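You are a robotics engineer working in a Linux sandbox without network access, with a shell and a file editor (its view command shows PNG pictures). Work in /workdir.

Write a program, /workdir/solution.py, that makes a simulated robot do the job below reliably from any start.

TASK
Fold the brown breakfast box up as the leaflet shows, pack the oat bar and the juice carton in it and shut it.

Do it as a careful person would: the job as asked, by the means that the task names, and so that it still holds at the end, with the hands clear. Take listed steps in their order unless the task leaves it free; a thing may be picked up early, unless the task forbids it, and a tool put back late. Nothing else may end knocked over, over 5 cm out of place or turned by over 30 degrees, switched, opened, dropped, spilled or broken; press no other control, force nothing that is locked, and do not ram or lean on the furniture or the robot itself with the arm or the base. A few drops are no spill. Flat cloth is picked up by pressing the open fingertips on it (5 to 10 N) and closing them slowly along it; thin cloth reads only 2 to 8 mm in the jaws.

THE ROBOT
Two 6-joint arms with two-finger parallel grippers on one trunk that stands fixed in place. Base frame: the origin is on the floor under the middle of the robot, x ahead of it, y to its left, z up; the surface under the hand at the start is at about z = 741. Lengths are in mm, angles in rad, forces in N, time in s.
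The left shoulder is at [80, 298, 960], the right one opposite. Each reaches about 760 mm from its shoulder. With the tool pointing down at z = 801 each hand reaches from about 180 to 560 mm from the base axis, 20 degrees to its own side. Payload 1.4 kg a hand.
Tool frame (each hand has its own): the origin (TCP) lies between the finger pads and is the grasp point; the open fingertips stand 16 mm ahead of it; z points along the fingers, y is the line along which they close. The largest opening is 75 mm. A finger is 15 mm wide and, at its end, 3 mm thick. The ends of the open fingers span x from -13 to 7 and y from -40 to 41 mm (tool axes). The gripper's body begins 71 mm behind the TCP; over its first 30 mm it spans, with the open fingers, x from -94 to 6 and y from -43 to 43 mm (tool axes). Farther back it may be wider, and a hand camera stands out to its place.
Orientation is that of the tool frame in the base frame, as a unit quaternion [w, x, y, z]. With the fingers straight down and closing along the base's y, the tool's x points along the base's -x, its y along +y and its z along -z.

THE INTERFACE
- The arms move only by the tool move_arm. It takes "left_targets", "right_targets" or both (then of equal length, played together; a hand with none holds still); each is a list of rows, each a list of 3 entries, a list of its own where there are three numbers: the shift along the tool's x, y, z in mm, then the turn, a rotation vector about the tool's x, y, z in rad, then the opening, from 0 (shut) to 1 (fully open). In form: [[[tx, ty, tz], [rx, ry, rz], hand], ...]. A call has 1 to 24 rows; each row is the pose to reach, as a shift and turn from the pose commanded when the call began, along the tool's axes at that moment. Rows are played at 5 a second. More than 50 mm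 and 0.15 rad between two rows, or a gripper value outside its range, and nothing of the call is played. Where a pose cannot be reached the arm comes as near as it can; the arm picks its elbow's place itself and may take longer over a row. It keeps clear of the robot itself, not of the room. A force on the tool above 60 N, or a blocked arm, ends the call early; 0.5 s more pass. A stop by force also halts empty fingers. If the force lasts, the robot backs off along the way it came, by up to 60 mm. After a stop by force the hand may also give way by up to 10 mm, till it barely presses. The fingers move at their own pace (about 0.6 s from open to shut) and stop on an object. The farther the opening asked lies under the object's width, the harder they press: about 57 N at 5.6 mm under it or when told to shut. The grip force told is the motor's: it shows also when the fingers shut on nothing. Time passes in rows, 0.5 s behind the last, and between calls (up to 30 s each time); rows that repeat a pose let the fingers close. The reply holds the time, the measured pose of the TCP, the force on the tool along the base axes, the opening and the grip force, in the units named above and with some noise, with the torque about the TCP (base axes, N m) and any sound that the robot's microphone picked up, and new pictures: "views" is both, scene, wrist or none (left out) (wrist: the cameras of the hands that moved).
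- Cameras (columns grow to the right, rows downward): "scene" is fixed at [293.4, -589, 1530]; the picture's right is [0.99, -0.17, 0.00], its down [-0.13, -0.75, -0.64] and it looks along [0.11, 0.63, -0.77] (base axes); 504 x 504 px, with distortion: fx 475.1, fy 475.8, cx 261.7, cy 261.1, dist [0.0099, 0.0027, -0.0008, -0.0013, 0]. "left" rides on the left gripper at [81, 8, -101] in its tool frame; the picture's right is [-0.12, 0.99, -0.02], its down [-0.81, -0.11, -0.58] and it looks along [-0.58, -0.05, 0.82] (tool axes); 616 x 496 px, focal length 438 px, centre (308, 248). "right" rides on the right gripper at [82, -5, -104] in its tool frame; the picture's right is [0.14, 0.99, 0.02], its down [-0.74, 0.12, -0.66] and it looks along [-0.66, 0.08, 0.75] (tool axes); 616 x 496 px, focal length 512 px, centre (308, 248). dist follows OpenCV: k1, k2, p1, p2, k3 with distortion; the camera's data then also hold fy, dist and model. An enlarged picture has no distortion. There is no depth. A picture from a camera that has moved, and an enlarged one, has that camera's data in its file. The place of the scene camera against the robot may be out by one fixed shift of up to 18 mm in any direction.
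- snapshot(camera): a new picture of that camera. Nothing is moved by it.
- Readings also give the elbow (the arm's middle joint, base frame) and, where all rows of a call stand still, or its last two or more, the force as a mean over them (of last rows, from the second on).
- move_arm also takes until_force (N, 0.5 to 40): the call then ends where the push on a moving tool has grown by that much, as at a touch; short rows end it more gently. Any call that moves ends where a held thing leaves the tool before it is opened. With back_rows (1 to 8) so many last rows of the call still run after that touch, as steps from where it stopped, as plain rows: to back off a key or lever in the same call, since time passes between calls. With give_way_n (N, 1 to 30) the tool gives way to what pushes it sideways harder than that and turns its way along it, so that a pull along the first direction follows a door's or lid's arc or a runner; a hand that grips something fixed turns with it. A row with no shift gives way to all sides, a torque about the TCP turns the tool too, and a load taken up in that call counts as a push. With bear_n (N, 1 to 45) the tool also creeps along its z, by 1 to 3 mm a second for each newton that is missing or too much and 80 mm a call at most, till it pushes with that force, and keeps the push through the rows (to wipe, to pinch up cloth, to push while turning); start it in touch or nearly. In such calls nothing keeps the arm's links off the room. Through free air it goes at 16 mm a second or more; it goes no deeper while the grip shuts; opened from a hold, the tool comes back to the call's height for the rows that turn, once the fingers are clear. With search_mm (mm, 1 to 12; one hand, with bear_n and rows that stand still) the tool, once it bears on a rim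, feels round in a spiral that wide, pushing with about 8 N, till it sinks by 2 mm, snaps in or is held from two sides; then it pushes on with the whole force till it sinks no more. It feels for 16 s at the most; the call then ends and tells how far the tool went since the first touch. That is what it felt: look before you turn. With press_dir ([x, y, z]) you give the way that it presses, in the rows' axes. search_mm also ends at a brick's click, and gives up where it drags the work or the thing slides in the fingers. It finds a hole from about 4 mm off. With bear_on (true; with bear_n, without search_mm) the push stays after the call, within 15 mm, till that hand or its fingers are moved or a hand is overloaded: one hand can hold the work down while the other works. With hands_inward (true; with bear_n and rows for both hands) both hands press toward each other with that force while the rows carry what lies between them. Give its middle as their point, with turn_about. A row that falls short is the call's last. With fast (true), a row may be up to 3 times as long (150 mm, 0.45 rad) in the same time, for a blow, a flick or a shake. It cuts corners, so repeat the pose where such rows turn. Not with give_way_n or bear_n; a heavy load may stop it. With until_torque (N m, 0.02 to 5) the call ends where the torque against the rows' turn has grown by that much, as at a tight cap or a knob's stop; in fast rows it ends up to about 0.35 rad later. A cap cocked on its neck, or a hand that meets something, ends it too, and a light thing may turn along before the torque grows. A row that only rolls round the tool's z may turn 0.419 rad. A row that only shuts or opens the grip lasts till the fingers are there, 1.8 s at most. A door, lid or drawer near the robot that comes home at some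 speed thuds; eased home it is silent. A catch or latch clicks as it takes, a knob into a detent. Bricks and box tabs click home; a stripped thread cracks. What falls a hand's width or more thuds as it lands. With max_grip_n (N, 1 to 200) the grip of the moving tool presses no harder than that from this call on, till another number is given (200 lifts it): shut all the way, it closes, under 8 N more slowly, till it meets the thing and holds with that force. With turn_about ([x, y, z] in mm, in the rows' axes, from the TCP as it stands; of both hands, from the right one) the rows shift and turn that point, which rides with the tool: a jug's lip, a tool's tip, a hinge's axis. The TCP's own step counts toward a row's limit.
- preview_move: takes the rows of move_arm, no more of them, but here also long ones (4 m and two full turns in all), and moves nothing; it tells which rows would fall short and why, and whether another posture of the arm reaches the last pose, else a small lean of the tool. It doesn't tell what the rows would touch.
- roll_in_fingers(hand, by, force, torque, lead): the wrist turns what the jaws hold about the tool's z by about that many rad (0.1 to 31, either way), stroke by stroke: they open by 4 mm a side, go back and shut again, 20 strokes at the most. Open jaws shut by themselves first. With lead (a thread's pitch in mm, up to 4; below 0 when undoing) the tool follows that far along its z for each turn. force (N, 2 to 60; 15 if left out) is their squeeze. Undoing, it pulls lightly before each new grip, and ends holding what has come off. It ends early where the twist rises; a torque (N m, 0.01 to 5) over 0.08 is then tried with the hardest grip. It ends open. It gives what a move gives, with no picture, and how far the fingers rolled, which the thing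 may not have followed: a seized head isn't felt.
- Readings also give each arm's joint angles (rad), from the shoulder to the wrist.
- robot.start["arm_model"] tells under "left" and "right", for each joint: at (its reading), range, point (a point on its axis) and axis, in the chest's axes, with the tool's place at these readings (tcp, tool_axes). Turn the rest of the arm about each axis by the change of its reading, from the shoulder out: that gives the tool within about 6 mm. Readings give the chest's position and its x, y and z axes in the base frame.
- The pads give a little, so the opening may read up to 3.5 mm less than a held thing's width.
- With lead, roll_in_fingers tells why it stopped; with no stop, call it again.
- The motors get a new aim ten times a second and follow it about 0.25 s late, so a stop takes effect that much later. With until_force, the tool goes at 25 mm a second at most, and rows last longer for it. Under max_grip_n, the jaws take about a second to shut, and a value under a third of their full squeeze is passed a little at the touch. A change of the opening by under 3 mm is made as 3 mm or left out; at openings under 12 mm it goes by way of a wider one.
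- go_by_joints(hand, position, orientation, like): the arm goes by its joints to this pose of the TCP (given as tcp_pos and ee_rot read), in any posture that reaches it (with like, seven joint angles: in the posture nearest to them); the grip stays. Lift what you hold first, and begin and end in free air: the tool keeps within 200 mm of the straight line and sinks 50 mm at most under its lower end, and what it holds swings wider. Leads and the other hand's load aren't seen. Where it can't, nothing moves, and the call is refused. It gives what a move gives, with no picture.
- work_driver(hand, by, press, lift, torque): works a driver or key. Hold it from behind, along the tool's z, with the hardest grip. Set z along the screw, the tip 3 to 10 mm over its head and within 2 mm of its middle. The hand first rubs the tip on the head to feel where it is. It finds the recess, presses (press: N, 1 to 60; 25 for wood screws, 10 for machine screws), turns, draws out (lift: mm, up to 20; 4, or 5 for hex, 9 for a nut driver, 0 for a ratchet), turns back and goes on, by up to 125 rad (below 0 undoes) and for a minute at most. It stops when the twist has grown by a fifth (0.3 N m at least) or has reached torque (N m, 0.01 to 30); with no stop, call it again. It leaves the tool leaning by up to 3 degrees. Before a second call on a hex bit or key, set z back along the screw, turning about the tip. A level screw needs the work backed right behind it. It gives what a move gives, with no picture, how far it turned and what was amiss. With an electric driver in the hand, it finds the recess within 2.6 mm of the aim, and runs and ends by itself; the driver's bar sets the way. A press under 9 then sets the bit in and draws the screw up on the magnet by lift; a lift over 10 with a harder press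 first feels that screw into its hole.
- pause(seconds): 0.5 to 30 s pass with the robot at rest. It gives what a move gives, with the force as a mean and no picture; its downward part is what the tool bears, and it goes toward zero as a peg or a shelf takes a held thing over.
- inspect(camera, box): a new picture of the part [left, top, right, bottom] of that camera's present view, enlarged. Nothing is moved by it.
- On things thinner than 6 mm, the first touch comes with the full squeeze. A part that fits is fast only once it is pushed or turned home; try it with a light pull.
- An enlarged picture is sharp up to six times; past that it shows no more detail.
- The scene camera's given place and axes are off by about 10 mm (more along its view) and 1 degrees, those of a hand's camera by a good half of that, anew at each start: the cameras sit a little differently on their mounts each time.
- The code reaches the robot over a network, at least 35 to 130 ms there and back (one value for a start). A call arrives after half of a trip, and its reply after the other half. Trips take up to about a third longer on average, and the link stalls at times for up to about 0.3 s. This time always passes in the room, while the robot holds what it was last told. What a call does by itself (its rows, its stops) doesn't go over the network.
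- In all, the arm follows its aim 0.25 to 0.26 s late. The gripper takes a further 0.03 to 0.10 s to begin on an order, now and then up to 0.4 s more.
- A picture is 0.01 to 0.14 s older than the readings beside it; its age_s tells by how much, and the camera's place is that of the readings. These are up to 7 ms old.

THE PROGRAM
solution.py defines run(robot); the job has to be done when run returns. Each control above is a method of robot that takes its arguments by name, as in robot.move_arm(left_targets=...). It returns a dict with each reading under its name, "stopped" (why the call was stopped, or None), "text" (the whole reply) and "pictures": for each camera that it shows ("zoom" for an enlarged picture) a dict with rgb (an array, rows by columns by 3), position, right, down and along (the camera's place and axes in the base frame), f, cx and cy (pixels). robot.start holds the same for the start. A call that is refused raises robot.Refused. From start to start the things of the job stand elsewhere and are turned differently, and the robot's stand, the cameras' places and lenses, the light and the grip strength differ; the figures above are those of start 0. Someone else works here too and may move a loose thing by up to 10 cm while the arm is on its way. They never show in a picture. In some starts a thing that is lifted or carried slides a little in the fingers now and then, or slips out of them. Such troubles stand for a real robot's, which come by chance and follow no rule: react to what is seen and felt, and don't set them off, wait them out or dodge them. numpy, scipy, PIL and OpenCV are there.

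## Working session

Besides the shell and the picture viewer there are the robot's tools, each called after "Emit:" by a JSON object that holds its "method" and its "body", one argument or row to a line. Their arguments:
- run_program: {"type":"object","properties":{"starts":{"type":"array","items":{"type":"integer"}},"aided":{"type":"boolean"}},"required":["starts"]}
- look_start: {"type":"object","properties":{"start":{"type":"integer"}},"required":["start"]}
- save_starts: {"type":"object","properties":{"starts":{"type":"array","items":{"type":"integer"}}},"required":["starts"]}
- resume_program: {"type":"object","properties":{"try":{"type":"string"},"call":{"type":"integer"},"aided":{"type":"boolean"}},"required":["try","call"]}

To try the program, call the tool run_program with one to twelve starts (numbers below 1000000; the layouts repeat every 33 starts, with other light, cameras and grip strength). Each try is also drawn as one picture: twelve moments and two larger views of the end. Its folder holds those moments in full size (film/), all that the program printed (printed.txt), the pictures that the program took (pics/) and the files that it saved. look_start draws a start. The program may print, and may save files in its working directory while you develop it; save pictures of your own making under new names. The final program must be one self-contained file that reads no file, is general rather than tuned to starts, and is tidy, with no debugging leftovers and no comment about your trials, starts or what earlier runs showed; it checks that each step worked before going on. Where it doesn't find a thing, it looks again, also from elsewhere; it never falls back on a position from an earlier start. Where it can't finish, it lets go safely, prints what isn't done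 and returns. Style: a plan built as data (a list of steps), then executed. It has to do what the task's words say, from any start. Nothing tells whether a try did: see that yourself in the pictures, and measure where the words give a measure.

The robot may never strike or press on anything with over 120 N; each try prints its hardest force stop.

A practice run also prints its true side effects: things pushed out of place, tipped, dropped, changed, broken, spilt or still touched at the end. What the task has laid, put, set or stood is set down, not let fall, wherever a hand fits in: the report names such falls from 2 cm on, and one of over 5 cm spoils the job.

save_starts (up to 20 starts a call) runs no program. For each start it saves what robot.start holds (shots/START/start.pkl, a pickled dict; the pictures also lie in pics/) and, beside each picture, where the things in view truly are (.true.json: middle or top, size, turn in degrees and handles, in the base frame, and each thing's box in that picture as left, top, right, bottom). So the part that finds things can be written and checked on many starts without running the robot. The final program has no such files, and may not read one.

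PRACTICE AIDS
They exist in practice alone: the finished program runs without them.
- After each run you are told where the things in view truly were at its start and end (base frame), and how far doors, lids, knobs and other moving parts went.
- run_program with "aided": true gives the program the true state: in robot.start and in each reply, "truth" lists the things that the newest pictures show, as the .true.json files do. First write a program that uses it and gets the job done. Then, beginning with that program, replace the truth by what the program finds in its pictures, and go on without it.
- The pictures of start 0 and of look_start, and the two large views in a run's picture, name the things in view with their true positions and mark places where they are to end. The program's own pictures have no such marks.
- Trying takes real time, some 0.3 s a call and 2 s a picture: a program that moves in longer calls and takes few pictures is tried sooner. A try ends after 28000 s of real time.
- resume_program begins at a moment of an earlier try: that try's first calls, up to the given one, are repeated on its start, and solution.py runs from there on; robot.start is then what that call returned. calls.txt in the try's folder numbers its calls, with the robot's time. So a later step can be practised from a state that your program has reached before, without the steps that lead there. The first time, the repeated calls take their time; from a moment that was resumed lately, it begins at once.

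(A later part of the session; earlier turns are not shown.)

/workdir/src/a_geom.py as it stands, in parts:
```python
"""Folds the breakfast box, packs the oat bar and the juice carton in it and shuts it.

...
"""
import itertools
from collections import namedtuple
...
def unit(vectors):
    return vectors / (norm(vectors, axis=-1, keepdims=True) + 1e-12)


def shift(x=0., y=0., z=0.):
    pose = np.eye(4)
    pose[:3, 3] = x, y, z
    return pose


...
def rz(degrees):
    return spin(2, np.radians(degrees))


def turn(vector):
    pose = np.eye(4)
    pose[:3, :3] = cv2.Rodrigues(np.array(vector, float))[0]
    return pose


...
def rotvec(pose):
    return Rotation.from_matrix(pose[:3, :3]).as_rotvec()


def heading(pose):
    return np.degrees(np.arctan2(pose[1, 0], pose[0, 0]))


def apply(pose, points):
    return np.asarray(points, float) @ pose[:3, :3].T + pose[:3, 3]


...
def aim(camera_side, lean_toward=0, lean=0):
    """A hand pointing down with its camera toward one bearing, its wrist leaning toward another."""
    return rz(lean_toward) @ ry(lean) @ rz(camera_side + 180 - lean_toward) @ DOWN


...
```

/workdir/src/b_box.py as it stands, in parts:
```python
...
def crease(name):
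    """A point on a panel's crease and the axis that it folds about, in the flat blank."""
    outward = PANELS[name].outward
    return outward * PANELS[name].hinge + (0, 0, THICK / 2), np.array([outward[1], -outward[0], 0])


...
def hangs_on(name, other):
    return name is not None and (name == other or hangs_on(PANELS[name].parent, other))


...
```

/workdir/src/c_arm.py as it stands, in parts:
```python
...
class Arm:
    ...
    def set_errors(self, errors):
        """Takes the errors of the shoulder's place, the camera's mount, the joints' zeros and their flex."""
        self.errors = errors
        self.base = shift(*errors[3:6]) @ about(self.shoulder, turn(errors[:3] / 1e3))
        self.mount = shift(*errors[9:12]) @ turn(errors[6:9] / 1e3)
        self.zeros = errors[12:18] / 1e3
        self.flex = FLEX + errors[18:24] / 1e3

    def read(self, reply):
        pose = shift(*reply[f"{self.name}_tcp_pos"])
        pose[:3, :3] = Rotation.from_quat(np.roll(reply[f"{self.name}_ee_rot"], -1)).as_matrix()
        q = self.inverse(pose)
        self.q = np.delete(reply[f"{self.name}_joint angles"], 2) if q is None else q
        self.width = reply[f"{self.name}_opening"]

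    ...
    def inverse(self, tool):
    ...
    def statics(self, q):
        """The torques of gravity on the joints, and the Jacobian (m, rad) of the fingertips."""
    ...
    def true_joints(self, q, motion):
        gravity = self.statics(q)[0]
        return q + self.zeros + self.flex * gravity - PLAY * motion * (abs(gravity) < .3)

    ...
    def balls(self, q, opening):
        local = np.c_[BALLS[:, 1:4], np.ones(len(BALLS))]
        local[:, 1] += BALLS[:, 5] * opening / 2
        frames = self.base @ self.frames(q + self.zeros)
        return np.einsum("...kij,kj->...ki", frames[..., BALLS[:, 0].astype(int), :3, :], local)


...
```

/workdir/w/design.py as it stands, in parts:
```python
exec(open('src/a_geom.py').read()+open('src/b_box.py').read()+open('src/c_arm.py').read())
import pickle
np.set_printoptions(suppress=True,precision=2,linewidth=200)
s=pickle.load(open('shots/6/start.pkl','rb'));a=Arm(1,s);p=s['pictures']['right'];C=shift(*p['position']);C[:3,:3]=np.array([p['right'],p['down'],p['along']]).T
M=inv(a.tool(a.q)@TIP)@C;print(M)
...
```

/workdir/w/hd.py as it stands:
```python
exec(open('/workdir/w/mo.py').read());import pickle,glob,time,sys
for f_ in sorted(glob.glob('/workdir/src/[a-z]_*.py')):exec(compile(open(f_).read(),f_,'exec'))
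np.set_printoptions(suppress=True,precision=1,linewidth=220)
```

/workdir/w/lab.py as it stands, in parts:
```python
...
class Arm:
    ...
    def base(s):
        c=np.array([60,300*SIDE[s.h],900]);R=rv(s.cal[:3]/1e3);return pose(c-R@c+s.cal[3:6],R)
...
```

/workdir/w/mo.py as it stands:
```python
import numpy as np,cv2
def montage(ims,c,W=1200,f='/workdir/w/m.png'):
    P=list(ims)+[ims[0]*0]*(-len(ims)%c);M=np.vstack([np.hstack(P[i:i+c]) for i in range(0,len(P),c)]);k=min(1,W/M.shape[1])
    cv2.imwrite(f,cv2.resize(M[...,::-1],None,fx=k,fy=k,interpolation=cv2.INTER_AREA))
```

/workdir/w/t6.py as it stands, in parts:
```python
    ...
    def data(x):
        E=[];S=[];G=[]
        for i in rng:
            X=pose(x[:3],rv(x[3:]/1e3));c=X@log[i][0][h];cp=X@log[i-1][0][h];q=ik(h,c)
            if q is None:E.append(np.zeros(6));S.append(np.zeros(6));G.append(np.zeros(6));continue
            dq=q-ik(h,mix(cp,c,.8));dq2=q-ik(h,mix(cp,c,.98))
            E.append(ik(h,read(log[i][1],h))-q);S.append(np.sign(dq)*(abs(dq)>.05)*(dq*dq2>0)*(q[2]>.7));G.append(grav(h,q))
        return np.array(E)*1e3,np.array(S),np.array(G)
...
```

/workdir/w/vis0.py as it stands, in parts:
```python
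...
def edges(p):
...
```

View /workdir/w/m.png

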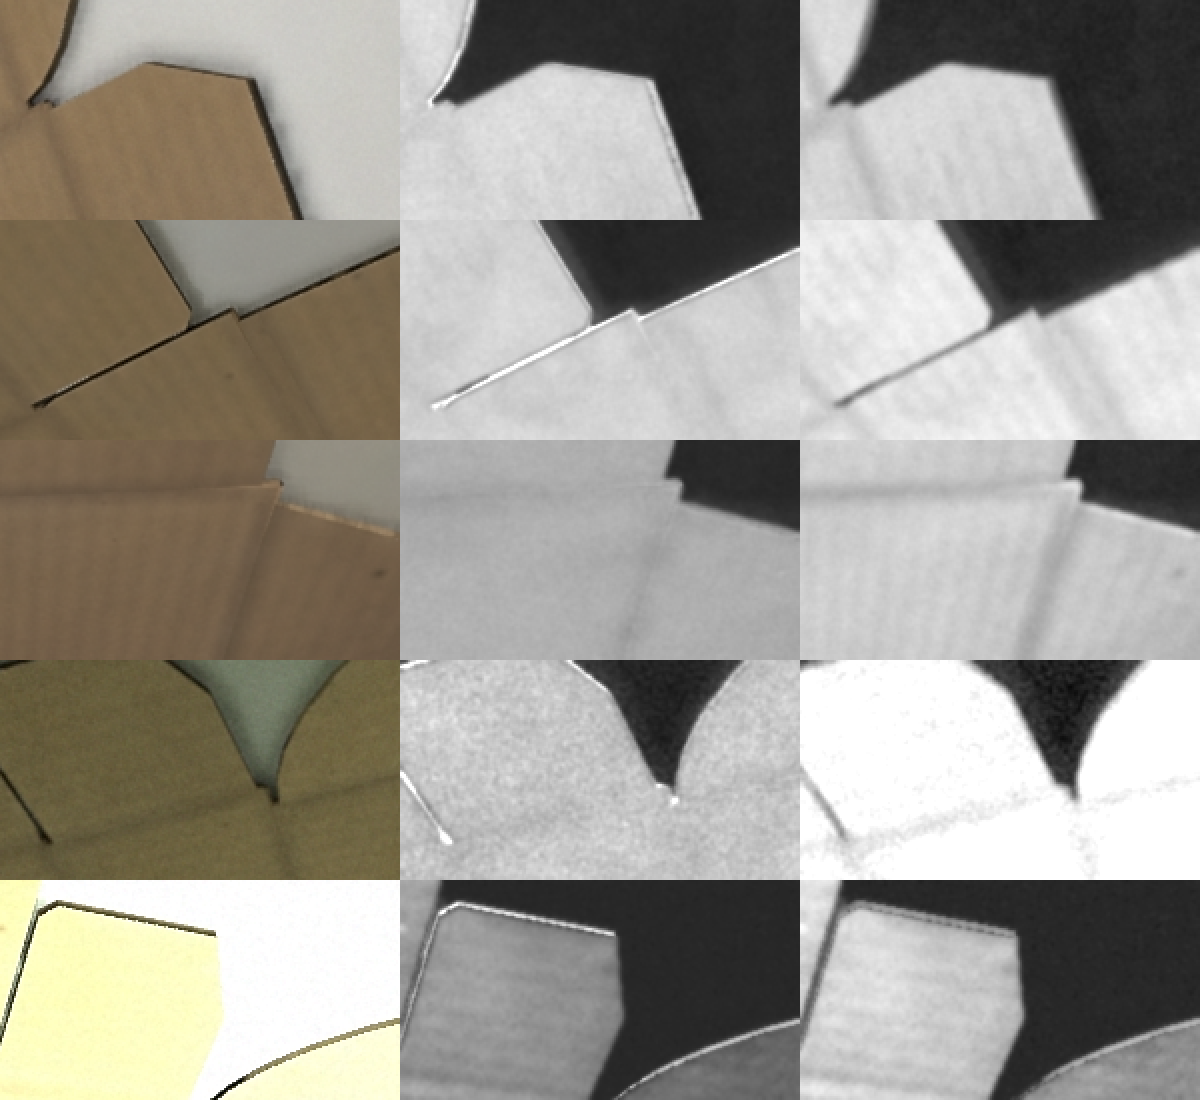

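```bash
cd /workdir/src && cat > d_see.py <<'E'


# ------------------------------------------------------------------------------------ seeing

CARD_WARMTH = .42  # log(red / blue) of the card against the grey table
# Cross-sections of a finger and of the gripper's body: z, least x, thickness.
FINGER_SECTIONS = [(17, -6, 3.5), (-1, -10, 7), (-21, -23, 14), (-51, -66, 26), (-71, -94, 28)]


def camera_pose(picture):
    pose = shift(*picture["position"])
    pose[:3, :3] = Rotation.from_matrix(np.transpose([picture[k] for k in ("right", "down", "along")])).as_matrix()
    return pose


def sample(image, pixels):
    pixels = pixels.astype("f")
    return cv2.remap(image, pixels[..., 0], pixels[..., 1], cv2.INTER_LINEAR, borderValue=np.nan)


class Camera:
    """A hand's camera: its place on the tool, and the colour that it gives to grey things."""

    def __init__(self, arm, picture):
        self.arm, self.white = arm, np.ones(3, "f")
        self.on_tool = inv(arm.tool(arm.q)) @ camera_pose(picture)

    def pose(self, q, motion):
        arm = self.arm
        return arm.base @ arm.tool(arm.true_joints(q, motion)) @ self.on_tool @ arm.mount

    def tip_to_see(self, point, orientation, distance):
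        """The fingertips' pose that shows a point just above the fingers."""
        camera = orientation @ inv(TIP) @ self.on_tool
        return shift(*(point - apply(camera, unit(np.array([0, -.2, 1])) * distance))) @ orientation

    def learn_white(self, views):
        """Takes the table's colour for grey, or the fingers' where the table is burnt out."""
        table = np.vstack([view.raw[::4, ::4][~view.hidden[::4, ::4]] for view in views])
        warmth = np.log(table[:, 0] / table[:, 2])
        table = table[abs(warmth - np.percentile(warmth, 20)) < .08]
        if np.mean(table.max(1) > 250) > .8:
            table = np.vstack([view.raw[view.hidden][::16] for view in views])
        self.white = np.median(table[table.max(1) <= 250], 0)


class View:
    """One picture of a hand's camera, with the pixels marked that the robot itself hides."""

    def __init__(self, camera, picture, other):
        arm = camera.arm
        q = arm.inverse(camera_pose(picture) @ inv(camera.on_tool))
        self.camera, self.q, self.motion = camera, arm.q if q is None else q, arm.motion
        self.pose = camera.pose(self.q, self.motion)
        self.focal, self.centre = picture["f"], np.array([picture["cx"], picture["cy"]]) - .5
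        self.raw = cv2.GaussianBlur(picture["rgb"].astype("f"), (0, 0), .7) + 1
        hidden = np.zeros(self.raw.shape[:2], "uint8")
        tool = self.pose @ inv(camera.on_tool @ arm.mount)
        hulls = [list(itertools.product((-94, 12), (-60, 60), (-68, -85)))]
        for jaw, pair in itertools.product((1, -1), zip(FINGER_SECTIONS, FINGER_SECTIONS[1:])):
            hulls.append([(x, jaw * (arm.width / 2 + y), z) for z, back, thick in pair
                          for x in (back, 7) for y in (-1, thick)])
        for hull in hulls:
            pixels = self.project(apply(tool, hull))[0].clip(-5000, 5000)
            cv2.fillConvexPoly(hidden, cv2.convexHull(pixels.astype("int32")), 1)
        for pixel, depth, radius in zip(*self.project(other.balls(other.q, other.width)), BALLS[:, 4]):
            if depth > radius and abs(pixel).max() < 2000:
                cv2.circle(hidden, pixel.astype(int), int(1.15 * radius * self.focal / depth), 1, -1)
        self.hidden = cv2.dilate(hidden, np.ones((13, 13))) > 0

    def project(self, points):
        local = (points - self.pose[:3, 3]) @ self.pose[:3, :3]
        return local[..., :2] / np.maximum(local[..., 2:], 1) * self.focal + self.centre, local[..., 2]

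    def rays(self, pixels):
        return np.c_[(pixels - self.centre) / self.focal, np.ones(len(pixels))] @ self.pose[:3, :3].T

    def on_level(self, pixels, height):
        rays = self.rays(pixels)
        return self.pose[:3, 3] + rays * ((height - self.pose[2, 3]) / np.minimum(rays[:, 2:], -.01))

    def card(self):
        """For each pixel 1 where it shows card, 0 where it doesn't, and NaN where it is hidden."""
        red, green, blue = cv2.split(self.raw / self.camera.white)
        warmth = np.log(red / blue)
        card = (warmth / CARD_WARMTH - .5) * 1.6 + .5
        burnt = (self.raw[..., 0] > 251) * np.minimum((253 - self.raw[..., 2]) / 16, warmth / .07)
        card = np.maximum(card, burnt).clip(0, 1) * (red > .95 * green).astype("f")
        card[self.hidden | (self.raw.max(-1) < 14)] = np.nan
        return card

    def darkness(self):
        """How much darker each pixel is than the ground around it, as on slots and cut edges."""
        grey = cv2.GaussianBlur(self.raw[..., 1], (0, 0), .8)
        dark = 1 - grey / cv2.morphologyEx(grey, cv2.MORPH_CLOSE, np.ones((17, 17)))
        dark[self.hidden] = np.nan
        return dark


def blank_map():
    """The flat blank at two cells a millimetre, each cell holding its panel's number plus one."""
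    cells = np.zeros((1400, 1400), "uint8")
    for number, panel in enumerate(PANELS.values(), 1):
        cv2.fillPoly(cells, [np.round((panel.outline + 350) * 32).astype("int32")], number, shift=4)
    return cells


def rim_samples(step=3.5):
    """Points along all panels' edges: the panel's number, the point, and the outward direction."""
    rows = []
    for number, panel in enumerate(PANELS.values()):
        for start, end in zip(panel.outline, np.roll(panel.outline, -1, 0)):
            count, (x, y) = int(norm(end - start) / step), unit(end - start)
            rows += [(number, *(start + (end - start) * (k + .5) / count), 0, y, -x, 0) for k in range(count)]
    rows = np.array(rows)
    return rows[:, 0].astype(int), rows[:, 1:4], rows[:, 4:]


BLANK = blank_map()
RIM_PANEL, RIM_POINT, RIM_OUTWARD = rim_samples()
SLOT_POINT = np.array([(x, y * s, THICK - .5) for x in (-101.5, 101.5) for s in (-1, 1) for y in range(25, 47, 3)])
MOVES_WITH = np.array([[hangs_on(name, other) for other in CREASES] for name in PANELS])


def ray_lengths(panels, origin, rays):
    """How far each ray runs till it meets each of the panels; infinite where it misses."""
    lengths = np.full((len(rays), len(panels)), np.inf)
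    for column, (name, pose) in enumerate(panels.items()):
        start, way = (origin - pose[:3, 3]) @ pose[:3, :3], rays @ pose[:3, :3] + 1e-12
        outline = PANELS[name].outline
        low, high = (np.r_[outline.min(0), 0] - start) / way, (np.r_[outline.max(0), THICK] - start) / way
        near, far = np.minimum(low, high).T, np.maximum(low, high).T
        enter, leave = np.maximum(np.maximum(*near[:2]), near[2]), np.minimum(np.minimum(*far[:2]), far[2])
        through = np.flatnonzero((enter < leave) & (enter > 0))
        cell = np.round((start + way[through] * (enter + leave)[through, None] / 2 + 350) * 2).astype(int)
        hit = through[BLANK[cell[:, 1], cell[:, 0]] > 0]
        lengths[hit, column] = enter[hit]
    return lengths


def find_flat(views, guess, reach, turns):
    """Lays the blank's shape over the views seen from above. Gives its best pose near a guess."""
    cell, half = 5, 350
    axis = np.arange(-half - reach, half + reach + 1, cell)
    ground = apply(guess, np.dstack([*np.meshgrid(axis, axis), np.full((len(axis),) * 2, THICK)]))
    votes = np.array([sample(view.card(), view.project(ground)[0]) - .5 for view in views])
    votes = np.nansum(votes, 0) / np.maximum(np.isfinite(votes).sum(0), 1)
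    shape = cv2.resize((BLANK > 0).astype("f"), (141, 141), interpolation=cv2.INTER_AREA)
    found = []
    for angle in turns:
        turned = cv2.warpAffine(shape, cv2.getRotationMatrix2D((70, 70), -float(angle), 1), (141, 141))
        _, score, _, place = cv2.minMaxLoc(cv2.matchTemplate(votes.astype("f"), turned, cv2.TM_CCORR))
        found.append((2 * score / shape.sum(), angle, place))
    score, angle, place = max(found)
    return guess @ shift(*(np.array(place) * cell - reach)) @ rz(angle), score


class Fit:
    """Fits the folding box to the card's outline and to the floor's slots in some views.

    `loose` holds how far the box's pose may be off (x, y, z in mm, then turns in degrees), and
    `creases` the same for those creases that may have moved.
    """

    OFFSETS = np.arange(-44., 45)
    VIEW_ERRORS = (.6, .6, .6, .2, .2, .2, .4)  # a camera's shift and turn, and the outline's bias

    def __init__(self, box, views, loose, creases=None, idle=1.):
        self.start, self.views = box, views
        self.cues = [(view.card(), view.darkness()) for view in views]
        spread = np.r_[loose, [(creases or {}).get(name, idle) for name in CREASES], self.VIEW_ERRORS * len(views)]
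        self.change, self.covariance = np.zeros(len(spread)), np.zeros((len(spread),) * 2)
        for share in (1, .7, .45, .3, .18, .1, .05, .02, 0, 0):
            self.step(spread, self.covariance + np.diag(share * spread) ** 2)
        self.box = self.moved_box()

    def moved_box(self):
        angles = {name: self.start.angles[name] + change for name, change in zip(CREASES, self.change[6:])}
        return Box(self.start.pose @ shift(*self.change[:3]) @ turn(np.radians(self.change[3:6])), angles)

    def step(self, spread, doubt):
        box = self.moved_box()
        found = [self.match(box, number, doubt) for number in range(len(self.views))]
        slopes, misses, scales, self.panel = (np.concatenate(column) for column in zip(*found))
        self.agrees = abs(misses) < 2.5 * np.minimum(scales, 1.5)
        seen = np.isfinite(misses)
        slopes, misses, scales, update = slopes[seen], misses[seen], scales[seen], np.zeros(len(spread))
        for tighten in (1.5, .8, .5):
            left = (misses - slopes @ update) / np.maximum(scales * tighten, .7)
            weighted = slopes.T / (1 + left ** 2) / (2.5 * scales) ** 2
            self.covariance = inv(weighted @ slopes + np.diag(spread ** -2))
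            update = self.covariance @ (weighted @ misses - self.change / spread ** 2)
        self.change += update

    @staticmethod
    def landmarks(panels, eye):
        """The points of the box's outline and of its slots, with the direction that they run in."""
        poses = np.array(list(panels.values()))[RIM_PANEL]
        points = np.einsum("nij,nj->ni", poses[:, :3, :3], RIM_POINT) + poses[:, :3, 3]
        outward, up = np.einsum("nij,nj->ni", poses[:, :3, :3], RIM_OUTWARD), poses[:, :3, 2]
        from_above, from_outside = (((eye - points) * axis).sum(1, keepdims=True) > 0 for axis in (up, outward))
        points = np.vstack([points + THICK * up * (from_above != from_outside), apply(panels["floor"], SLOT_POINT)])
        along = np.vstack([np.cross(up, outward) * (2 * from_above - 1), 0 * SLOT_POINT + panels["floor"][:3, 1]])
        return points, along, np.r_[RIM_PANEL, np.zeros(len(SLOT_POINT), int)], np.arange(len(points)) < len(RIM_PANEL)

    def match(self, box, number, doubt):
        """Seeks each landmark across its own direction in one view."""
        view, panels = self.views[number], box.panels()
        own = slice(22 + 7 * number, 29 + 7 * number)
        error = self.change[own]
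        view = view.moved(shift(*error[:3]) @ turn(np.radians(error[3:6])))
        eye = view.pose[:3, 3]
        points, along, panel, rim = self.landmarks(panels, eye)
        pixels, depth = view.project(points)
        across = unit(view.project(points + along)[0] - pixels) @ [[0, 1], [-1, 0]]
        shown = np.flatnonzero((depth > 40) & (abs(pixels - view.centre) < view.centre - 4).all(1))
        beside = ray_lengths(panels, eye, view.rays((pixels + 2 * across * rim[:, None])[shown])).min(1)
        beyond = ray_lengths(panels, eye, view.rays((pixels + 7 * across)[shown])).min(1)
        shown = shown[np.where(rim[shown], np.isinf(np.minimum(beside, beyond)), beside > depth[shown] - 4)]
        points, pixels, depth, across, panel, rim = (v[shown] for v in (points, pixels, depth, across, panel, rim))
        if not len(shown):
            return np.zeros((0, len(doubt))), depth, depth, panel

        pull = np.c_[across * view.focal, -(across * (pixels - view.centre)).sum(1)] / depth[:, None]
        pull = pull @ view.pose[:3, :3].T
        slopes = np.zeros((len(points), len(doubt)))
        slopes[:, :6] = self.pose_slopes(box.pose, points, pull)
        slopes[:, own] = np.c_[-self.pose_slopes(view.pose, points, pull), rim]
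        for column, name in enumerate(CREASES):
            point, axis = crease(name)
            twist = np.cross(points - apply(panels[name], point), pull) @ panels[name][:3, :3] @ axis
            slopes[:, 6 + column] = np.radians(twist) * MOVES_WITH[panel, column]
        scales = np.sqrt((slopes @ doubt * slopes).sum(1) + .5 + (.25 * view.focal / depth) ** 2)

        lines = pixels[:, None] + across[:, None] * (self.OFFSETS + (error[6] - .4) * rim[:, None])[..., None]
        card, dark = (sample(cue, lines) for cue in self.cues[number])
        width = len(self.OFFSETS) - 6
        edge = sum(card[:, 3 - k:][:, :width] - card[:, 3 + k:][:, :width] for k in (1, 2, 3)) / 3
        line = sum(dark[:, k:][:, :width] * weight for k, weight in enumerate((1, 2, 3, 4, 3, 2, 1))) / 9
        answer, offsets = np.where(rim[:, None], edge, line), self.OFFSETS[3:-3]
        clear = np.isfinite(answer[:, width // 2])
        answer = np.nan_to_num(answer, nan=9)
        before, here, after = answer[:, :-2], answer[:, 1:-1], answer[:, 2:]
        reach = abs(offsets[1:-1]) / (2.5 * scales[:, None] + 2)
        merit = ((here >= before) & (here > after) & (here > .4) & (here < 9) & (reach < 1)) * (here - .3 * reach)
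        rows, best = np.arange(len(points)), merit.argmax(1)
        before, here, after = before[rows, best], here[rows, best], after[rows, best]
        misses = offsets[1 + best] + (after - before) / np.maximum(4 * here - 2 * before - 2 * after, 1e-3)
        misses[merit[rows, best] <= 0] = np.nan
        keep = clear | np.isfinite(misses)
        return slopes[keep], misses[keep], scales[keep], panel[keep]

    @staticmethod
    def pose_slopes(pose, points, pull):
        return np.c_[pull @ pose[:3, :3], np.radians(np.cross(points - pose[:3, 3], pull) @ pose[:3, :3])]

    def support(self, name="floor"):
        """The share of the landmarks in sight, on a panel and on all that hang on it, that were found."""
        chosen = np.array([hangs_on(panel, name) for panel in PANELS])[self.panel]
        return self.agrees[chosen].sum() / max(chosen.sum(), 8)

    def doubt(self, name):
        return np.sqrt(np.diag(self.covariance)[6 + CREASES.index(name)])


class Calibration:
    """Finds the arms' errors and the flat blank's place from many views of the blank."""

    SPREAD = np.r_[[20] * 6, [10] * 3, [4] * 3, [40] * 3, [60] * 3, .01, .7, 1.5, 3, 3, .01]

    def __init__(self, cameras, guess):
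        self.cameras, self.guess, self.place = cameras, guess, guess
        self.sightings, self.values = [], np.zeros(52)

    def add(self, view):
        """Fits the blank in a view and, if it fits, solves anew."""
        view.pose = view.camera.pose(view.q, view.motion)
        rough, _ = find_flat([view], self.place, 50, np.arange(-10, 11, 2))
        fit = max((Fit(Box(pose), [view], (10, 10, 15, 4, 4, 3), idle=.01) for pose in (self.place, rough)),
                  key=lambda fit: fit.agrees.sum())
        if fit.support() > .6 and fit.agrees.sum() > 50:
            weight = np.linalg.cholesky(inv(fit.covariance[:6, :6])).T
            self.sightings.append((view, inv(view.pose) @ fit.box.pose, weight))
            self.solve()
        return fit

    def misfits(self, values):
        self.place = self.guess @ shift(*values[:3]) @ rz(values[3])
        for camera, errors in zip(self.cameras, values[4:].reshape(2, -1)):
            camera.arm.set_errors(errors)
        rows = []
        for view, seen, weight in self.sightings:
            error = inv(self.place) @ view.camera.pose(view.q, view.motion) @ seen
            rows.append(weight @ np.r_[error[:3, 3], np.degrees(rotvec(error))])
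        return np.array(rows)

    def solve(self):
        spread = np.r_[100, 100, 30, 20, self.SPREAD, self.SPREAD]
        rows = self.misfits(self.values)
        slopes = np.stack([(self.misfits(self.values + .1 * step) - rows) * 10 for step in np.eye(52)], -1)
        weights = np.ones(len(rows))
        for _ in range(6):
            weighted = slopes * weights[:, None, None]
            update = -np.linalg.solve(np.einsum("nki,nkj->ij", weighted, slopes) + np.diag(spread ** -2.),
                                      np.einsum("nki,nk->i", weighted, rows) + self.values / spread ** 2)
            weights = 1 / (1 + (norm(rows + slopes @ update, axis=1) / 4) ** 4)
        self.values = self.values + update
        self.misfits(self.values)

    def agreeing(self, camera):
        """How many of a camera's sightings the solution explains."""
        if not self.sightings:
            return 0
        misfits = norm(self.misfits(self.values), axis=1)
        return sum(view.camera is camera and misfit < 5 for (view, _, _), misfit in zip(self.sightings, misfits))
E
python - <<'E'
import re
s=open('d_see.py').read()
s=s.replace('''    def project(self, points):
        local = (points''','''    def moved(self, change):
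        view = copy.copy(self)
        view.pose = self.pose @ change
        return view

    def project(self, points):
        local = (points''');open('d_see.py','w').write(s)
s=open('a_geom.py').read();s=s.replace('import itertools','import copy\nimport itertools');open('a_geom.py','w').write(s)
E
cd /workdir; cat >> w/mo.py <<'E'
def overlay(view,box,col=(0,255,0),im=None):
    if im is None:
        im=(view.raw/view.camera.white*170).clip(0,255).astype('uint8');e=cv2.morphologyEx(view.hidden.astype('uint8'),cv2.MORPH_GRADIENT,np.ones((2,2)));im[e>0]=(0,120,255)
    if box is not None:
        P=box.panels();pts,_,pan,rim=Fit.landmarks(P,view.pose[:3,3]);uv,d=view.project(pts);ok=(d>30)&(abs(uv).max(1)<1000)
        ok[ok]=ray_lengths(P,view.pose[:3,3],view.rays(uv[ok])).min(1)>d[ok]-6
        for p in uv[ok]:cv2.circle(im,np.round(p*16).astype(int),22,col,-1,cv2.LINE_AA,4)
    return im
E
cat > w/t10.py <<'E'
exec(open('w/hd.py').read())
def load(f):
    s,D=pickle.load(open(f'runs/{f}/data.pkl','rb'));A={k:Arm(k,s) for k in NAMES};C={k:Camera(a,s['pictures'][a.name]) for k,a in A.items()};V=[]
    for k in D:
        a=A[k['side']];o=A[-k['side']];o.q=o.solve(shift(290,-390*o.side,950)@aim(180));a.q=k['q'];a.motion=k['motion'];a.width=0 if k['k']=='op' else 75
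        v=View(C[a.side],k['p'],o);v.k=k;V.append(v)
    for c in C.values():c.learn_white([v for v in V if v.camera is c and v.k['k']=='survey'])
    return s,A,C,V
if __name__=='__main__':
  for f in sys.argv[1:]:
    s,A,C,V=load(f);t=time.time();B,sc=find_flat([v for v in V if v.k['k']=='survey'],shift(380,0,740),280,range(-180,180,4));print(f,B[:3,3],heading(B),round(sc,2),[c.white for c in C.values()],round(time.time()-t,1))
    cal=Calibration(list(C.values()),B);ims=[];o=[]
    for v in V:
        if v.k['k']=='survey':continue
        fit=cal.add(v);ims.append(overlay(v,fit.box));o.append(f'{fit.support():.2f}/{fit.agrees.sum()}')
    print(*o);print(norm(cal.misfits(cal.values),axis=1),cal.place[:3,3],round(heading(cal.place),1),round(time.time()-t,1))
    for a in A.values():print(a.errors)
    pickle.dump((cal.values,cal.guess),open(f'runs/{f}/cal.pkl','wb'))
  montage(ims[::2],4)
E
python w/t10.py 065_start0
```

```text
065_start0 [415.  50. 740.] -144.0 0.86 [array([121.3, 122.7, 127.1], dtype=float32), array([155.1, 154.4, 144.9], dtype=float32)] 0.4
0.99/182 0.99/191 1.00/213 0.98/120 0.94/58 1.00/114 0.97/150 0.99/199 0.96/272 1.00/80 1.00/108 0.94/221 0.89/135 0.97/142 0.97/321 0.99/357 0.94/213 0.95/331 0.98/85 0.99/201 1.00/164 0.99/159 1.00/181 0.98/181 0.95/312 0.99/151 0.97/158 0.96/274 0.97/272 0.97/281
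[1.4 1.7 2.3 1.6 1.5 0.8 1.5 1.2 0.7 0.8 1.3 0.9 1.7 0.8 1.1 2.3 1.1 1.9 0.6 1.8 1.  1.6 1.9 1.5 1.  1.3 1.5 1.1 1.9 1.2] [414.4  75.2 742.5] -145.4 12.8
[ -5.3 -18.9   1.3  -7.    0.1   0.2  -1.6  -2.6  -4.    2.9  -3.4   6.7   5.   -2.2   2.1 -38.3 -31.1  35.6   0.    0.4   1.5  -2.8   0.1   0. ]
[ -5.9 -17.4   2.7   7.   -1.1  -1.3  -7.9   5.9   4.9  -1.2  -2.4  -1.3 -10.6  -4.3  11.8  44.5  13.9   0.5   0.    0.5   1.9  -3.2  -0.9   0. ]
```

View /workdir/w/m.png

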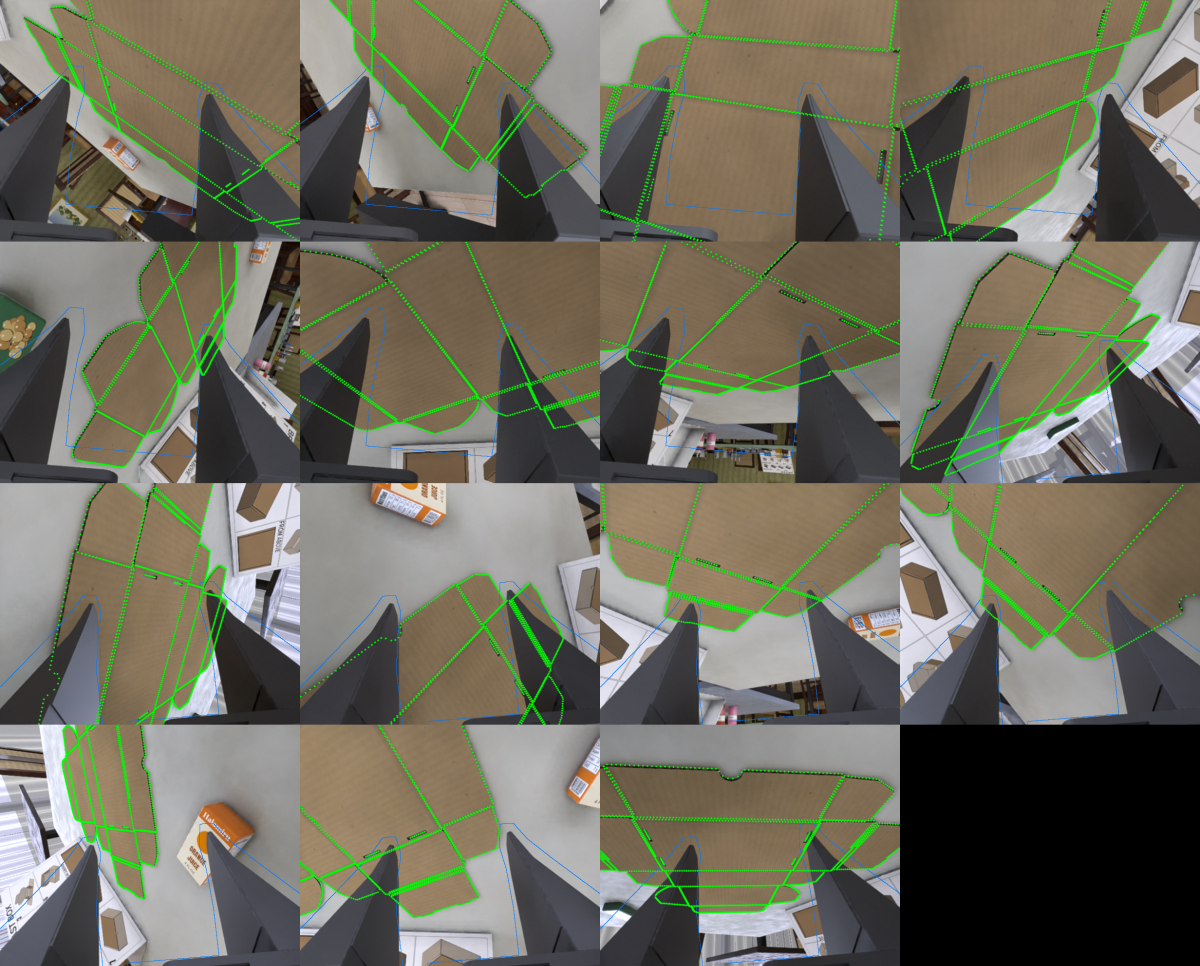

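```bash
cd /workdir; python w/t10.py 065_start1 065_start13 065_start16 064_start18; cat > w/t11.py <<'E'
__name__='x';exec(open('w/t10.py').read())
ims=[]
for f in('065_start0','065_start1','065_start13','065_start16','064_start18'):
    s,A,C,V=load(f);val,g=pickle.load(open(f'runs/{f}/cal.pkl','rb'));cal=Calibration(list(C.values()),g);cal.misfits(val)
    for c in C.values():
        v=[v for v in V if v.camera is c][1];v.pose=c.on_tool@c.arm.mount
        for j in(-1,1):
            P=np.array([(x,j*(37.5+y),z) for x,y,z in((6,0,16),(6,3,16),(-5,3,16),(-5,0,16),(6,0,0),(6,0,-15))]);uv=v.project(P)[0];o=np.round(uv[0]-(30,15)).astype(int)
            im=cv2.resize(((v.raw/c.white*170).clip(0,255)[o[1]:o[1]+60,o[0]:o[0]+60]**.6*9).astype('uint8'),None,fx=4,fy=4)
            for p in uv:cv2.circle(im,np.round((p-o+.5)*4-.5).astype(int),2,(255,0,0),-1)
            ims.append(im)
montage(ims,5,1000)
E
python w/t11.py
```

```text
065_start1 [405. 185. 740.] -156.0 0.67 [array([148.6, 144.3, 131.4], dtype=float32), array([122.9, 122.9, 120.8], dtype=float32)] 0.4
0.93/250 0.92/261 0.93/166 0.83/252 0.98/187 1.00/155 0.96/177 1.00/217 0.87/329 0.99/124 0.95/132 0.85/256 0.89/209 0.93/225 0.95/186 0.96/191 0.98/185 0.90/232 0.90/130 0.87/69 0.88/127 0.90/121 0.99/187 0.90/135 0.94/247 0.98/103 0.93/127 0.93/206 0.88/164 0.90/179
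[1.5 2.3 1.5 1.9 1.9 1.7 1.  1.3 1.1 1.4 1.4 0.8 1.5 1.7 1.4 1.8 1.2 2.4 1.6 1.5 1.  1.5 1.2 1.1 0.9 1.1 1.3 1.2 2.  1.6] [408.6 178.5 745.7] -158.4 12.7
[  0.  -18.5  -0.9   4.    1.8  -1.7  -8.8  -8.7  -3.4  -2.8  -6.1  -5.6  -3.6 -11.1   4.4  16.8  -2.  -36.    0.    0.7   1.3  -3.6  -1.9   0. ]
[ -1.7 -14.2  -1.3  -4.2  -1.5  -0.9   4.7 -15.3  -5.1  -7.2  -1.9  13.4   5.2 -17.5   6.2 -34.2   8.3 -12.2   0.    1.    1.7  -2.7  -0.8   0. ]
065_start13 [345. -40. 740.] -92.0 0.75 [array([178.8, 149.4, 143.7], dtype=float32), array([187.1, 138.6, 132. ], dtype=float32)] 0.3
0.94/274 0.97/343 0.88/208 0.94/252 0.99/170 1.00/207 0.99/132 0.98/121 0.99/172 0.98/229 0.94/329 0.99/191 1.00/194 0.95/311 0.95/297 0.95/320 0.92/264 0.95/297 0.92/209 0.95/249 0.99/210 0.97/97 0.98/142 1.00/166 0.99/234 0.95/398 0.96/123 1.00/168 0.94/342 0.96/229 1.00/257
[3.7 2.6 2.  9.6 1.4 3.  1.7 1.5 2.9 2.5 1.7 2.4 1.9 1.6 3.2 1.6 3.8 2.5 1.6 5.2 1.8 2.1 2.5 2.2 2.5 2.4 2.3 3.4 2.9 2.4 2.1] [353.6 -49.7 735.7] -89.8 13.5
[ -0.1 -10.1  -1.2  -0.2   0.1   2.4  -8.3  -2.1  -4.8   1.5   2.4  -5.9  -4.6   8.7  -2.9  -2.9   2.2 -47.2   0.   -1.    2.4  -2.1   2.3   0. ]
[  2.4 -13.3   1.2  -0.1   0.3  -0.5 -14.1   0.4   1.6  -3.6   4.    8.5  -4.7  -9.1   7.  -15.6 -36.2  35.4   0.    0.3   0.8   0.4   1.8   0. ]
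065_start16 [335. -90. 740.] -92.0 0.81 [array([155.9, 142. , 124. ], dtype=float32), array([111.7, 119.6,  97.1], dtype=float32)] 0.3
0.93/232 0.97/292 0.95/169 0.99/118 1.00/113 0.99/93 1.00/88 1.00/138 1.00/185 0.99/280 1.00/123 0.99/134 0.97/260 0.98/192 0.96/205 0.92/242 0.95/279 0.91/225 0.95/214 1.00/177 0.99/81 0.99/106 1.00/151 0.98/197 0.94/345 0.97/97 1.00/165 0.94/269 0.96/188 0.96/190
[3.9 2.3 1.5 1.4 3.7 2.3 2.1 2.5 1.9 1.7 1.2 2.8 1.7 2.9 2.3 4.6 0.9 1.5 9.  0.9 3.2 3.1 1.9 2.5 2.  2.2 2.5 1.6 4.5 2.6] [339.5 -93.  735.6] -89.3 12.4
[ -3.5 -22.2  -0.7   0.8   0.1   3.    4.1   0.2   0.6  -1.8   1.3   3.8  -2.9   4.8   9.  -13.  -21.4 -27.2   0.   -0.2   2.1   0.3   0.9   0. ]
[  0.  -19.7   0.1  -1.   -0.   -1.   -3.9  -1.4   1.1  -4.1  -1.1   6.1  -0.4  -6.2   2.6  -2.6   0.7  32.2   0.    0.2   2.1   0.9   0.2   0. ]
064_start18 [350. 140. 740.] -100.0 0.56 [array([195.6, 195.4, 191.9], dtype=float32), array([151.8, 165.6, 161.9], dtype=float32)] 0.4
0.85/227 0.83/191 0.97/269 0.99/180 0.99/112 1.00/142 0.93/167 1.00/238 0.95/390 1.00/104 0.99/169 0.95/355 0.93/243 0.96/252 0.93/185 0.97/242 0.97/192 0.91/127 0.83/99 0.95/137 0.50/64 0.85/135 0.87/199 0.73/221 0.92/128 0.83/115 0.88/236 0.93/178 0.93/185
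[3.4 2.4 4.  1.3 2.6 2.  2.2 6.6 1.9 3.8 3.2 3.6 1.5 2.  3.1 1.5 1.7 1.4 2.6 1.3 2.1 2.6 1.5 2.8 2.6 1.3 2.2 2.6] [365.7 126.5 738.9] -103.5 11.5
[  0.5 -20.8  -1.5  10.7  -0.1  -3.2 -11.8   0.3  -2.7   2.7   6.1   2.2  -5.8   5.7  18.3  44.5  21.6  11.2   0.   -0.1  -0.9   2.2  -1.1   0. ]
[  4.9 -17.9  -4.7 -11.4   0.6   3.7  11.   -3.4  -2.   -3.9   1.  -16.2  18.9   3.7  10.3 -95.8  12.3  57.4   0.   -0.2   1.3   2.3   1.8   0. ]
```

View /workdir/w/m.png

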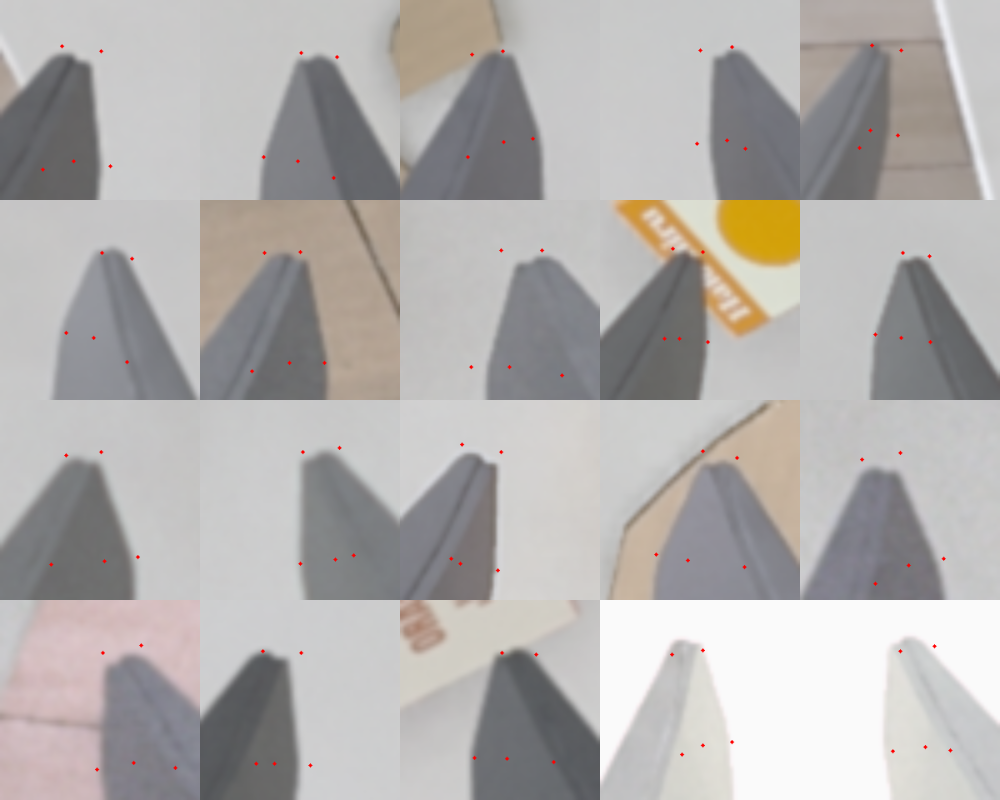

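```bash
cd /workdir; cat > w/t12.py <<'E'
__name__='x';exec(open('w/t10.py').read())
from scipy.optimize import least_squares
for f in('065_start0','065_start13','065_start16','064_start18'):
    s,A,C,V=load(f);val,g=pickle.load(open(f'runs/{f}/cal.pkl','rb'));cal=Calibration(list(C.values()),g);cal.values=val;cal.misfits(val);cal.solve=lambda:0
    bias=[cal.add(v).change[-1] for v in V if v.k['k']!='survey'];print(f,'bias',np.mean(bias).round(2))
    for c in C.values():
        a=c.arm;S=[k for k in cal.sightings if k[0].camera is c];Q=np.array([k[0].q for k in S]);M=np.array([k[0].motion for k in S]);G=np.array([a.statics(q)[0] for q in Q])
        ft=dict(play=-M*(abs(G)<.3),side=np.tanh(G/.1),mix=np.clip(G/.1-M,-1,1),mix2=np.clip(G/.25-M,-1,1),lin=Q-Q.mean(0),grav=G)
        for names in(['grav'],['grav','play'],['grav','play','side'],['grav','mix'],['grav','mix2']):
            def res(x):
                a.set_errors(np.r_[x[:18],np.zeros(6)]);o=[]
                for i,(v,seen,w) in enumerate(S):
                    E=inv(cal.place)@a.base@a.tool(Q[i]+a.zeros+sum(x[18+6*k:24+6*k]*ft[n][i] for k,n in enumerate(names))/1e3)@c.on_tool@a.mount@seen;o.append(w@np.r_[E[:3,3],np.degrees(rotvec(E))])
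                return np.r_[np.ravel(o),x/np.r_[[20]*6,[10]*3,4,4,10,[50]*6,[10]*6*len(names)]]
            x=np.zeros(18+6*len(names))
            for it in range(2):r=res(x);x=x-np.linalg.lstsq(np.array([res(x+k)-r for k in np.eye(len(x))]).T,r,rcond=None)[0]
            r=res(x)[:6*len(S)];print('  ',a.side,names,np.sqrt((r**2).mean()*6).round(2),x[18:])
E
python w/t12.py
```

```text
065_start0 bias -0.04
   1 ['grav'] 1.71 [-0.   1.7  0.6  8.9  9.   0. ]
   1 ['grav', 'play'] 1.32 [-0.   1.2  0.7  9.1  7.8 -0.   2.6  0.   0.   1.3  3.7  3.7]
   1 ['grav', 'play', 'side'] 1.24 [-0.   1.2  0.   4.4  7.5  0.   2.5  0.   0.  -0.4  3.6  3.4  0.  -0.2  0.1  4.8  0.9  0. ]
   1 ['grav', 'mix'] 1.34 [-0.   1.3  0.1  5.5  4.2  0.   2.1 -0.3  0.1  3.9  2.9  3.3]
   1 ['grav', 'mix2'] 1.2 [-0.   1.1  0.1  5.5  2.9 -0.   2.5 -0.2  0.1  4.6  4.5  3.9]
   -1 ['grav'] 2.09 [ 0.   0.9  0.4 10.2  9.8  0. ]
   -1 ['grav', 'play'] 1.35 [ 0.   1.   0.7  9.8  9.  -0.   3.1 -0.   0.   3.2  4.5  4.6]
   -1 ['grav', 'play', 'side'] 1.23 [ 0.   0.2  1.8  9.4  7.7 -0.   3.2 -0.  -0.   3.2  4.2  4.4  0.   6.1  0.3 -0.6  1.3  0. ]
   -1 ['grav', 'mix'] 1.41 [ 0.   0.3  1.4  5.7  2.5 -0.   2.7  5.5  0.4  2.8  2.9  4.3]
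   -1 ['grav', 'mix2'] 1.22 [0.  0.4 1.3 5.9 0.5 0.  3.3 4.6 0.4 3.1 5.2 4.3]
065_start13 bias -0.03
   1 ['grav'] 3.68 [-0.   0.5 -1.2 13.  18.5  0. ]
   1 ['grav', 'play'] 2.98 [ 0.   1.  -0.7 13.6 16.1  0.   2.5  0.   0.   5.9  4.9  6.6]
   1 ['grav', 'play', 'side'] 2.34 [-0.  -1.7  2.6 10.4 17.4 -0.   2.5 -0.   0.   5.3  4.3  6.5  0.  19.9 -0.2 -1.   1.3  0. ]
   1 ['grav', 'mix'] 2.53 [ 0.  -1.6  1.8  5.  10.7 -0.   2.2 18.5 -0.1  3.8  3.9  6.5]
   1 ['grav', 'mix2'] 2.3 [ 0.  -1.1  1.4  4.2  6.1  0.   3.  18.2 -0.1  5.8  6.7  6.6]
   -1 ['grav'] 3.66 [ 0.   1.7 -1.4 16.5 17.3  0. ]
   -1 ['grav', 'play'] 2.48 [-0.   1.8 -1.4 17.2 19.6 -0.   2.   0.   0.   7.9  6.8  8.3]
   -1 ['grav', 'play', 'side'] 2.49 [-0.   1.8 -1.5 15.8 16.6  0.   1.9 -0.  -0.   8.1  6.8  8.1  0.  -0.6  0.4  1.2  1.5  0. ]
   -1 ['grav', 'mix'] 2.91 [ 0.   1.9 -1.7  9.2  5.   0.   1.2 -0.8  0.4  7.   5.2  8. ]
   -1 ['grav', 'mix2'] 2.43 [-0.   1.8 -2.   7.4  3.   0.   2.1 -0.7  0.4  9.3  8.4  7.7]
065_start16 bias -0.01
   1 ['grav'] 3.21 [-0.  -1.1  1.  13.5 16.9  0. ]
   1 ['grav', 'play'] 2.2 [ 0.   0.7  1.3 15.7 15.1 -0.   2.   0.  -0.   7.1  6.6  8.2]
   1 ['grav', 'play', 'side'] 2.17 [-0.   0.4  1.7 16.7  5.9  0.   2.1  0.  -0.   7.3  7.6  8.1  0.   0.3  0.2 -1.3  5.4  0. ]
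   1 ['grav', 'mix'] 2.51 [ 0.   0.1  0.6 10.1  2.1 -0.   2.1  0.5  0.3  4.3  6.4  7.9]
   1 ['grav', 'mix2'] 2.19 [ 0.   1.   0.1  9.8 -1.8  0.   2.8  0.1  0.3  6.8  9.3  7.8]
   -1 ['grav'] 3.92 [ 0.   2.3 -1.7 16.6 10.3  0. ]
   -1 ['grav', 'play'] 2.89 [-0.   3.2 -1.5 19.  12.6 -0.   2.   0.   0.   4.5  8.  10.7]
   -1 ['grav', 'play', 'side'] 2.71 [-0.   3.2 -2.7  8.9 10.6 -0.   1.7 -0.   0.   3.9  7.7 10.6 -0.  -1.3  0.6  9.8  1.8  0. ]
   -1 ['grav', 'mix'] 2.89 [-0.   3.4 -2.5  8.4  1.5  0.   1.3 -1.6  0.6 10.   5.5  9.7]
   -1 ['grav', 'mix2'] 2.65 [-0.   3.5 -2.2 11.2 -4.   0.   2.4 -1.5  0.4  8.3 10.  10.3]
064_start18 bias 0.01
   1 ['grav'] 3.82 [ 0.   1.3 -1.4 16.8 10.6  0. ]
   1 ['grav', 'play'] 2.97 [ 0.   1.  -1.9 18.4 10.  -0.   2.2  0.  -0.   8.5  5.8  7.8]
   1 ['grav', 'play', 'side'] 2.93 [ 0.   1.  -1.6 21.4  6.1  0.   2.2  0.   0.   8.9  6.2  7.9  0.  -0.   0.5 -2.7  2.3  0. ]
   1 ['grav', 'mix'] 3.18 [ 0.   1.2 -2.2 13.1 -3.8  0.   1.6 -0.2  0.6  4.4  6.4  7.6]
   1 ['grav', 'mix2'] 2.99 [-0.   0.9 -2.4 10.8 -2.5  0.   2.1  0.   0.6  7.1  7.4  7.4]
   -1 ['grav'] 2.97 [-0.  -0.4  0.1 17.  22.4  0. ]
   -1 ['grav', 'play'] 2.03 [ 0.   0.7  0.5 17.7 19.8 -0.   3.8  0.  -0.   4.3  6.8  7.6]
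   -1 ['grav', 'play', 'side'] 2.03 [ 0.   0.7  0.2 15.4  9.1  0.   3.9 -0.   0.   4.   8.4  7.2 -0.   0.3  0.3  2.6  6.3  0. ]
   -1 ['grav', 'mix'] 2.21 [ 0.   0.4 -0.5 12.1  7.1 -0.   3.6  0.3  0.4  5.1  6.2  6.8]
   -1 ['grav', 'mix2'] 1.93 [ 0.   1.1 -0.6 13.1  3.4  0.   4.3  0.1  0.4  6.   9.6  6.8]
```

```bash
cd /workdir; cat > w/t13.py <<'E'
__name__='x';exec(open('w/t10.py').read())
ims=[]
for f in('065_start0','065_start1','065_start13','065_start16','064_start18'):
    s,A,C,V=load(f);val,g=pickle.load(open(f'runs/{f}/cal.pkl','rb'));cal=Calibration(list(C.values()),g);cal.misfits(val)
    T={t['name']:t for v in V for t in v.k['truth']}
    for n in('oat bar','juice carton'):
        c=[]
        for v in V:
            v.pose=v.camera.pose(v.q,v.motion);uv,d=v.project(np.array(T[n]['centre']))
            if d>50 and (abs(uv-(308,248))<(260,200)).all() and not v.hidden[int(uv[1]),int(uv[0])]:c.append((d,uv,v))
        d,uv,v=min(c,key=lambda e:e[0]);u,w=np.clip(uv.astype(int)-100,0,(416,296));g=(v.raw/v.camera.white)[w:w+200,u:u+200];l=np.log(g)
        print(f,n,T[n]['size'])
        ims+=[(g*170).clip(0,255).astype('uint8'),*[np.repeat((k*300+80).clip(0,255).astype('uint8')[...,None],3,2) for k in(l[...,0]-l[...,2],l[...,1]-l[...,0])]]
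montage(ims,6)
E
python w/t13.py
```

```text
065_start0 oat bar [111.0, 38.0, 19.0]
065_start0 juice carton [48.0, 82.0, 30.0]
065_start1 oat bar [106.0, 37.0, 17.0]
065_start1 juice carton [45.0, 76.0, 31.0]
065_start13 oat bar [105.0, 36.0, 18.0]
065_start13 juice carton [51.0, 88.0, 33.0]
065_start16 oat bar [118.0, 41.0, 18.0]
065_start16 juice carton [45.0, 78.0, 32.0]
064_start18 oat bar [108.0, 37.0, 18.0]
064_start18 juice carton [52.0, 89.0, 33.0]
```

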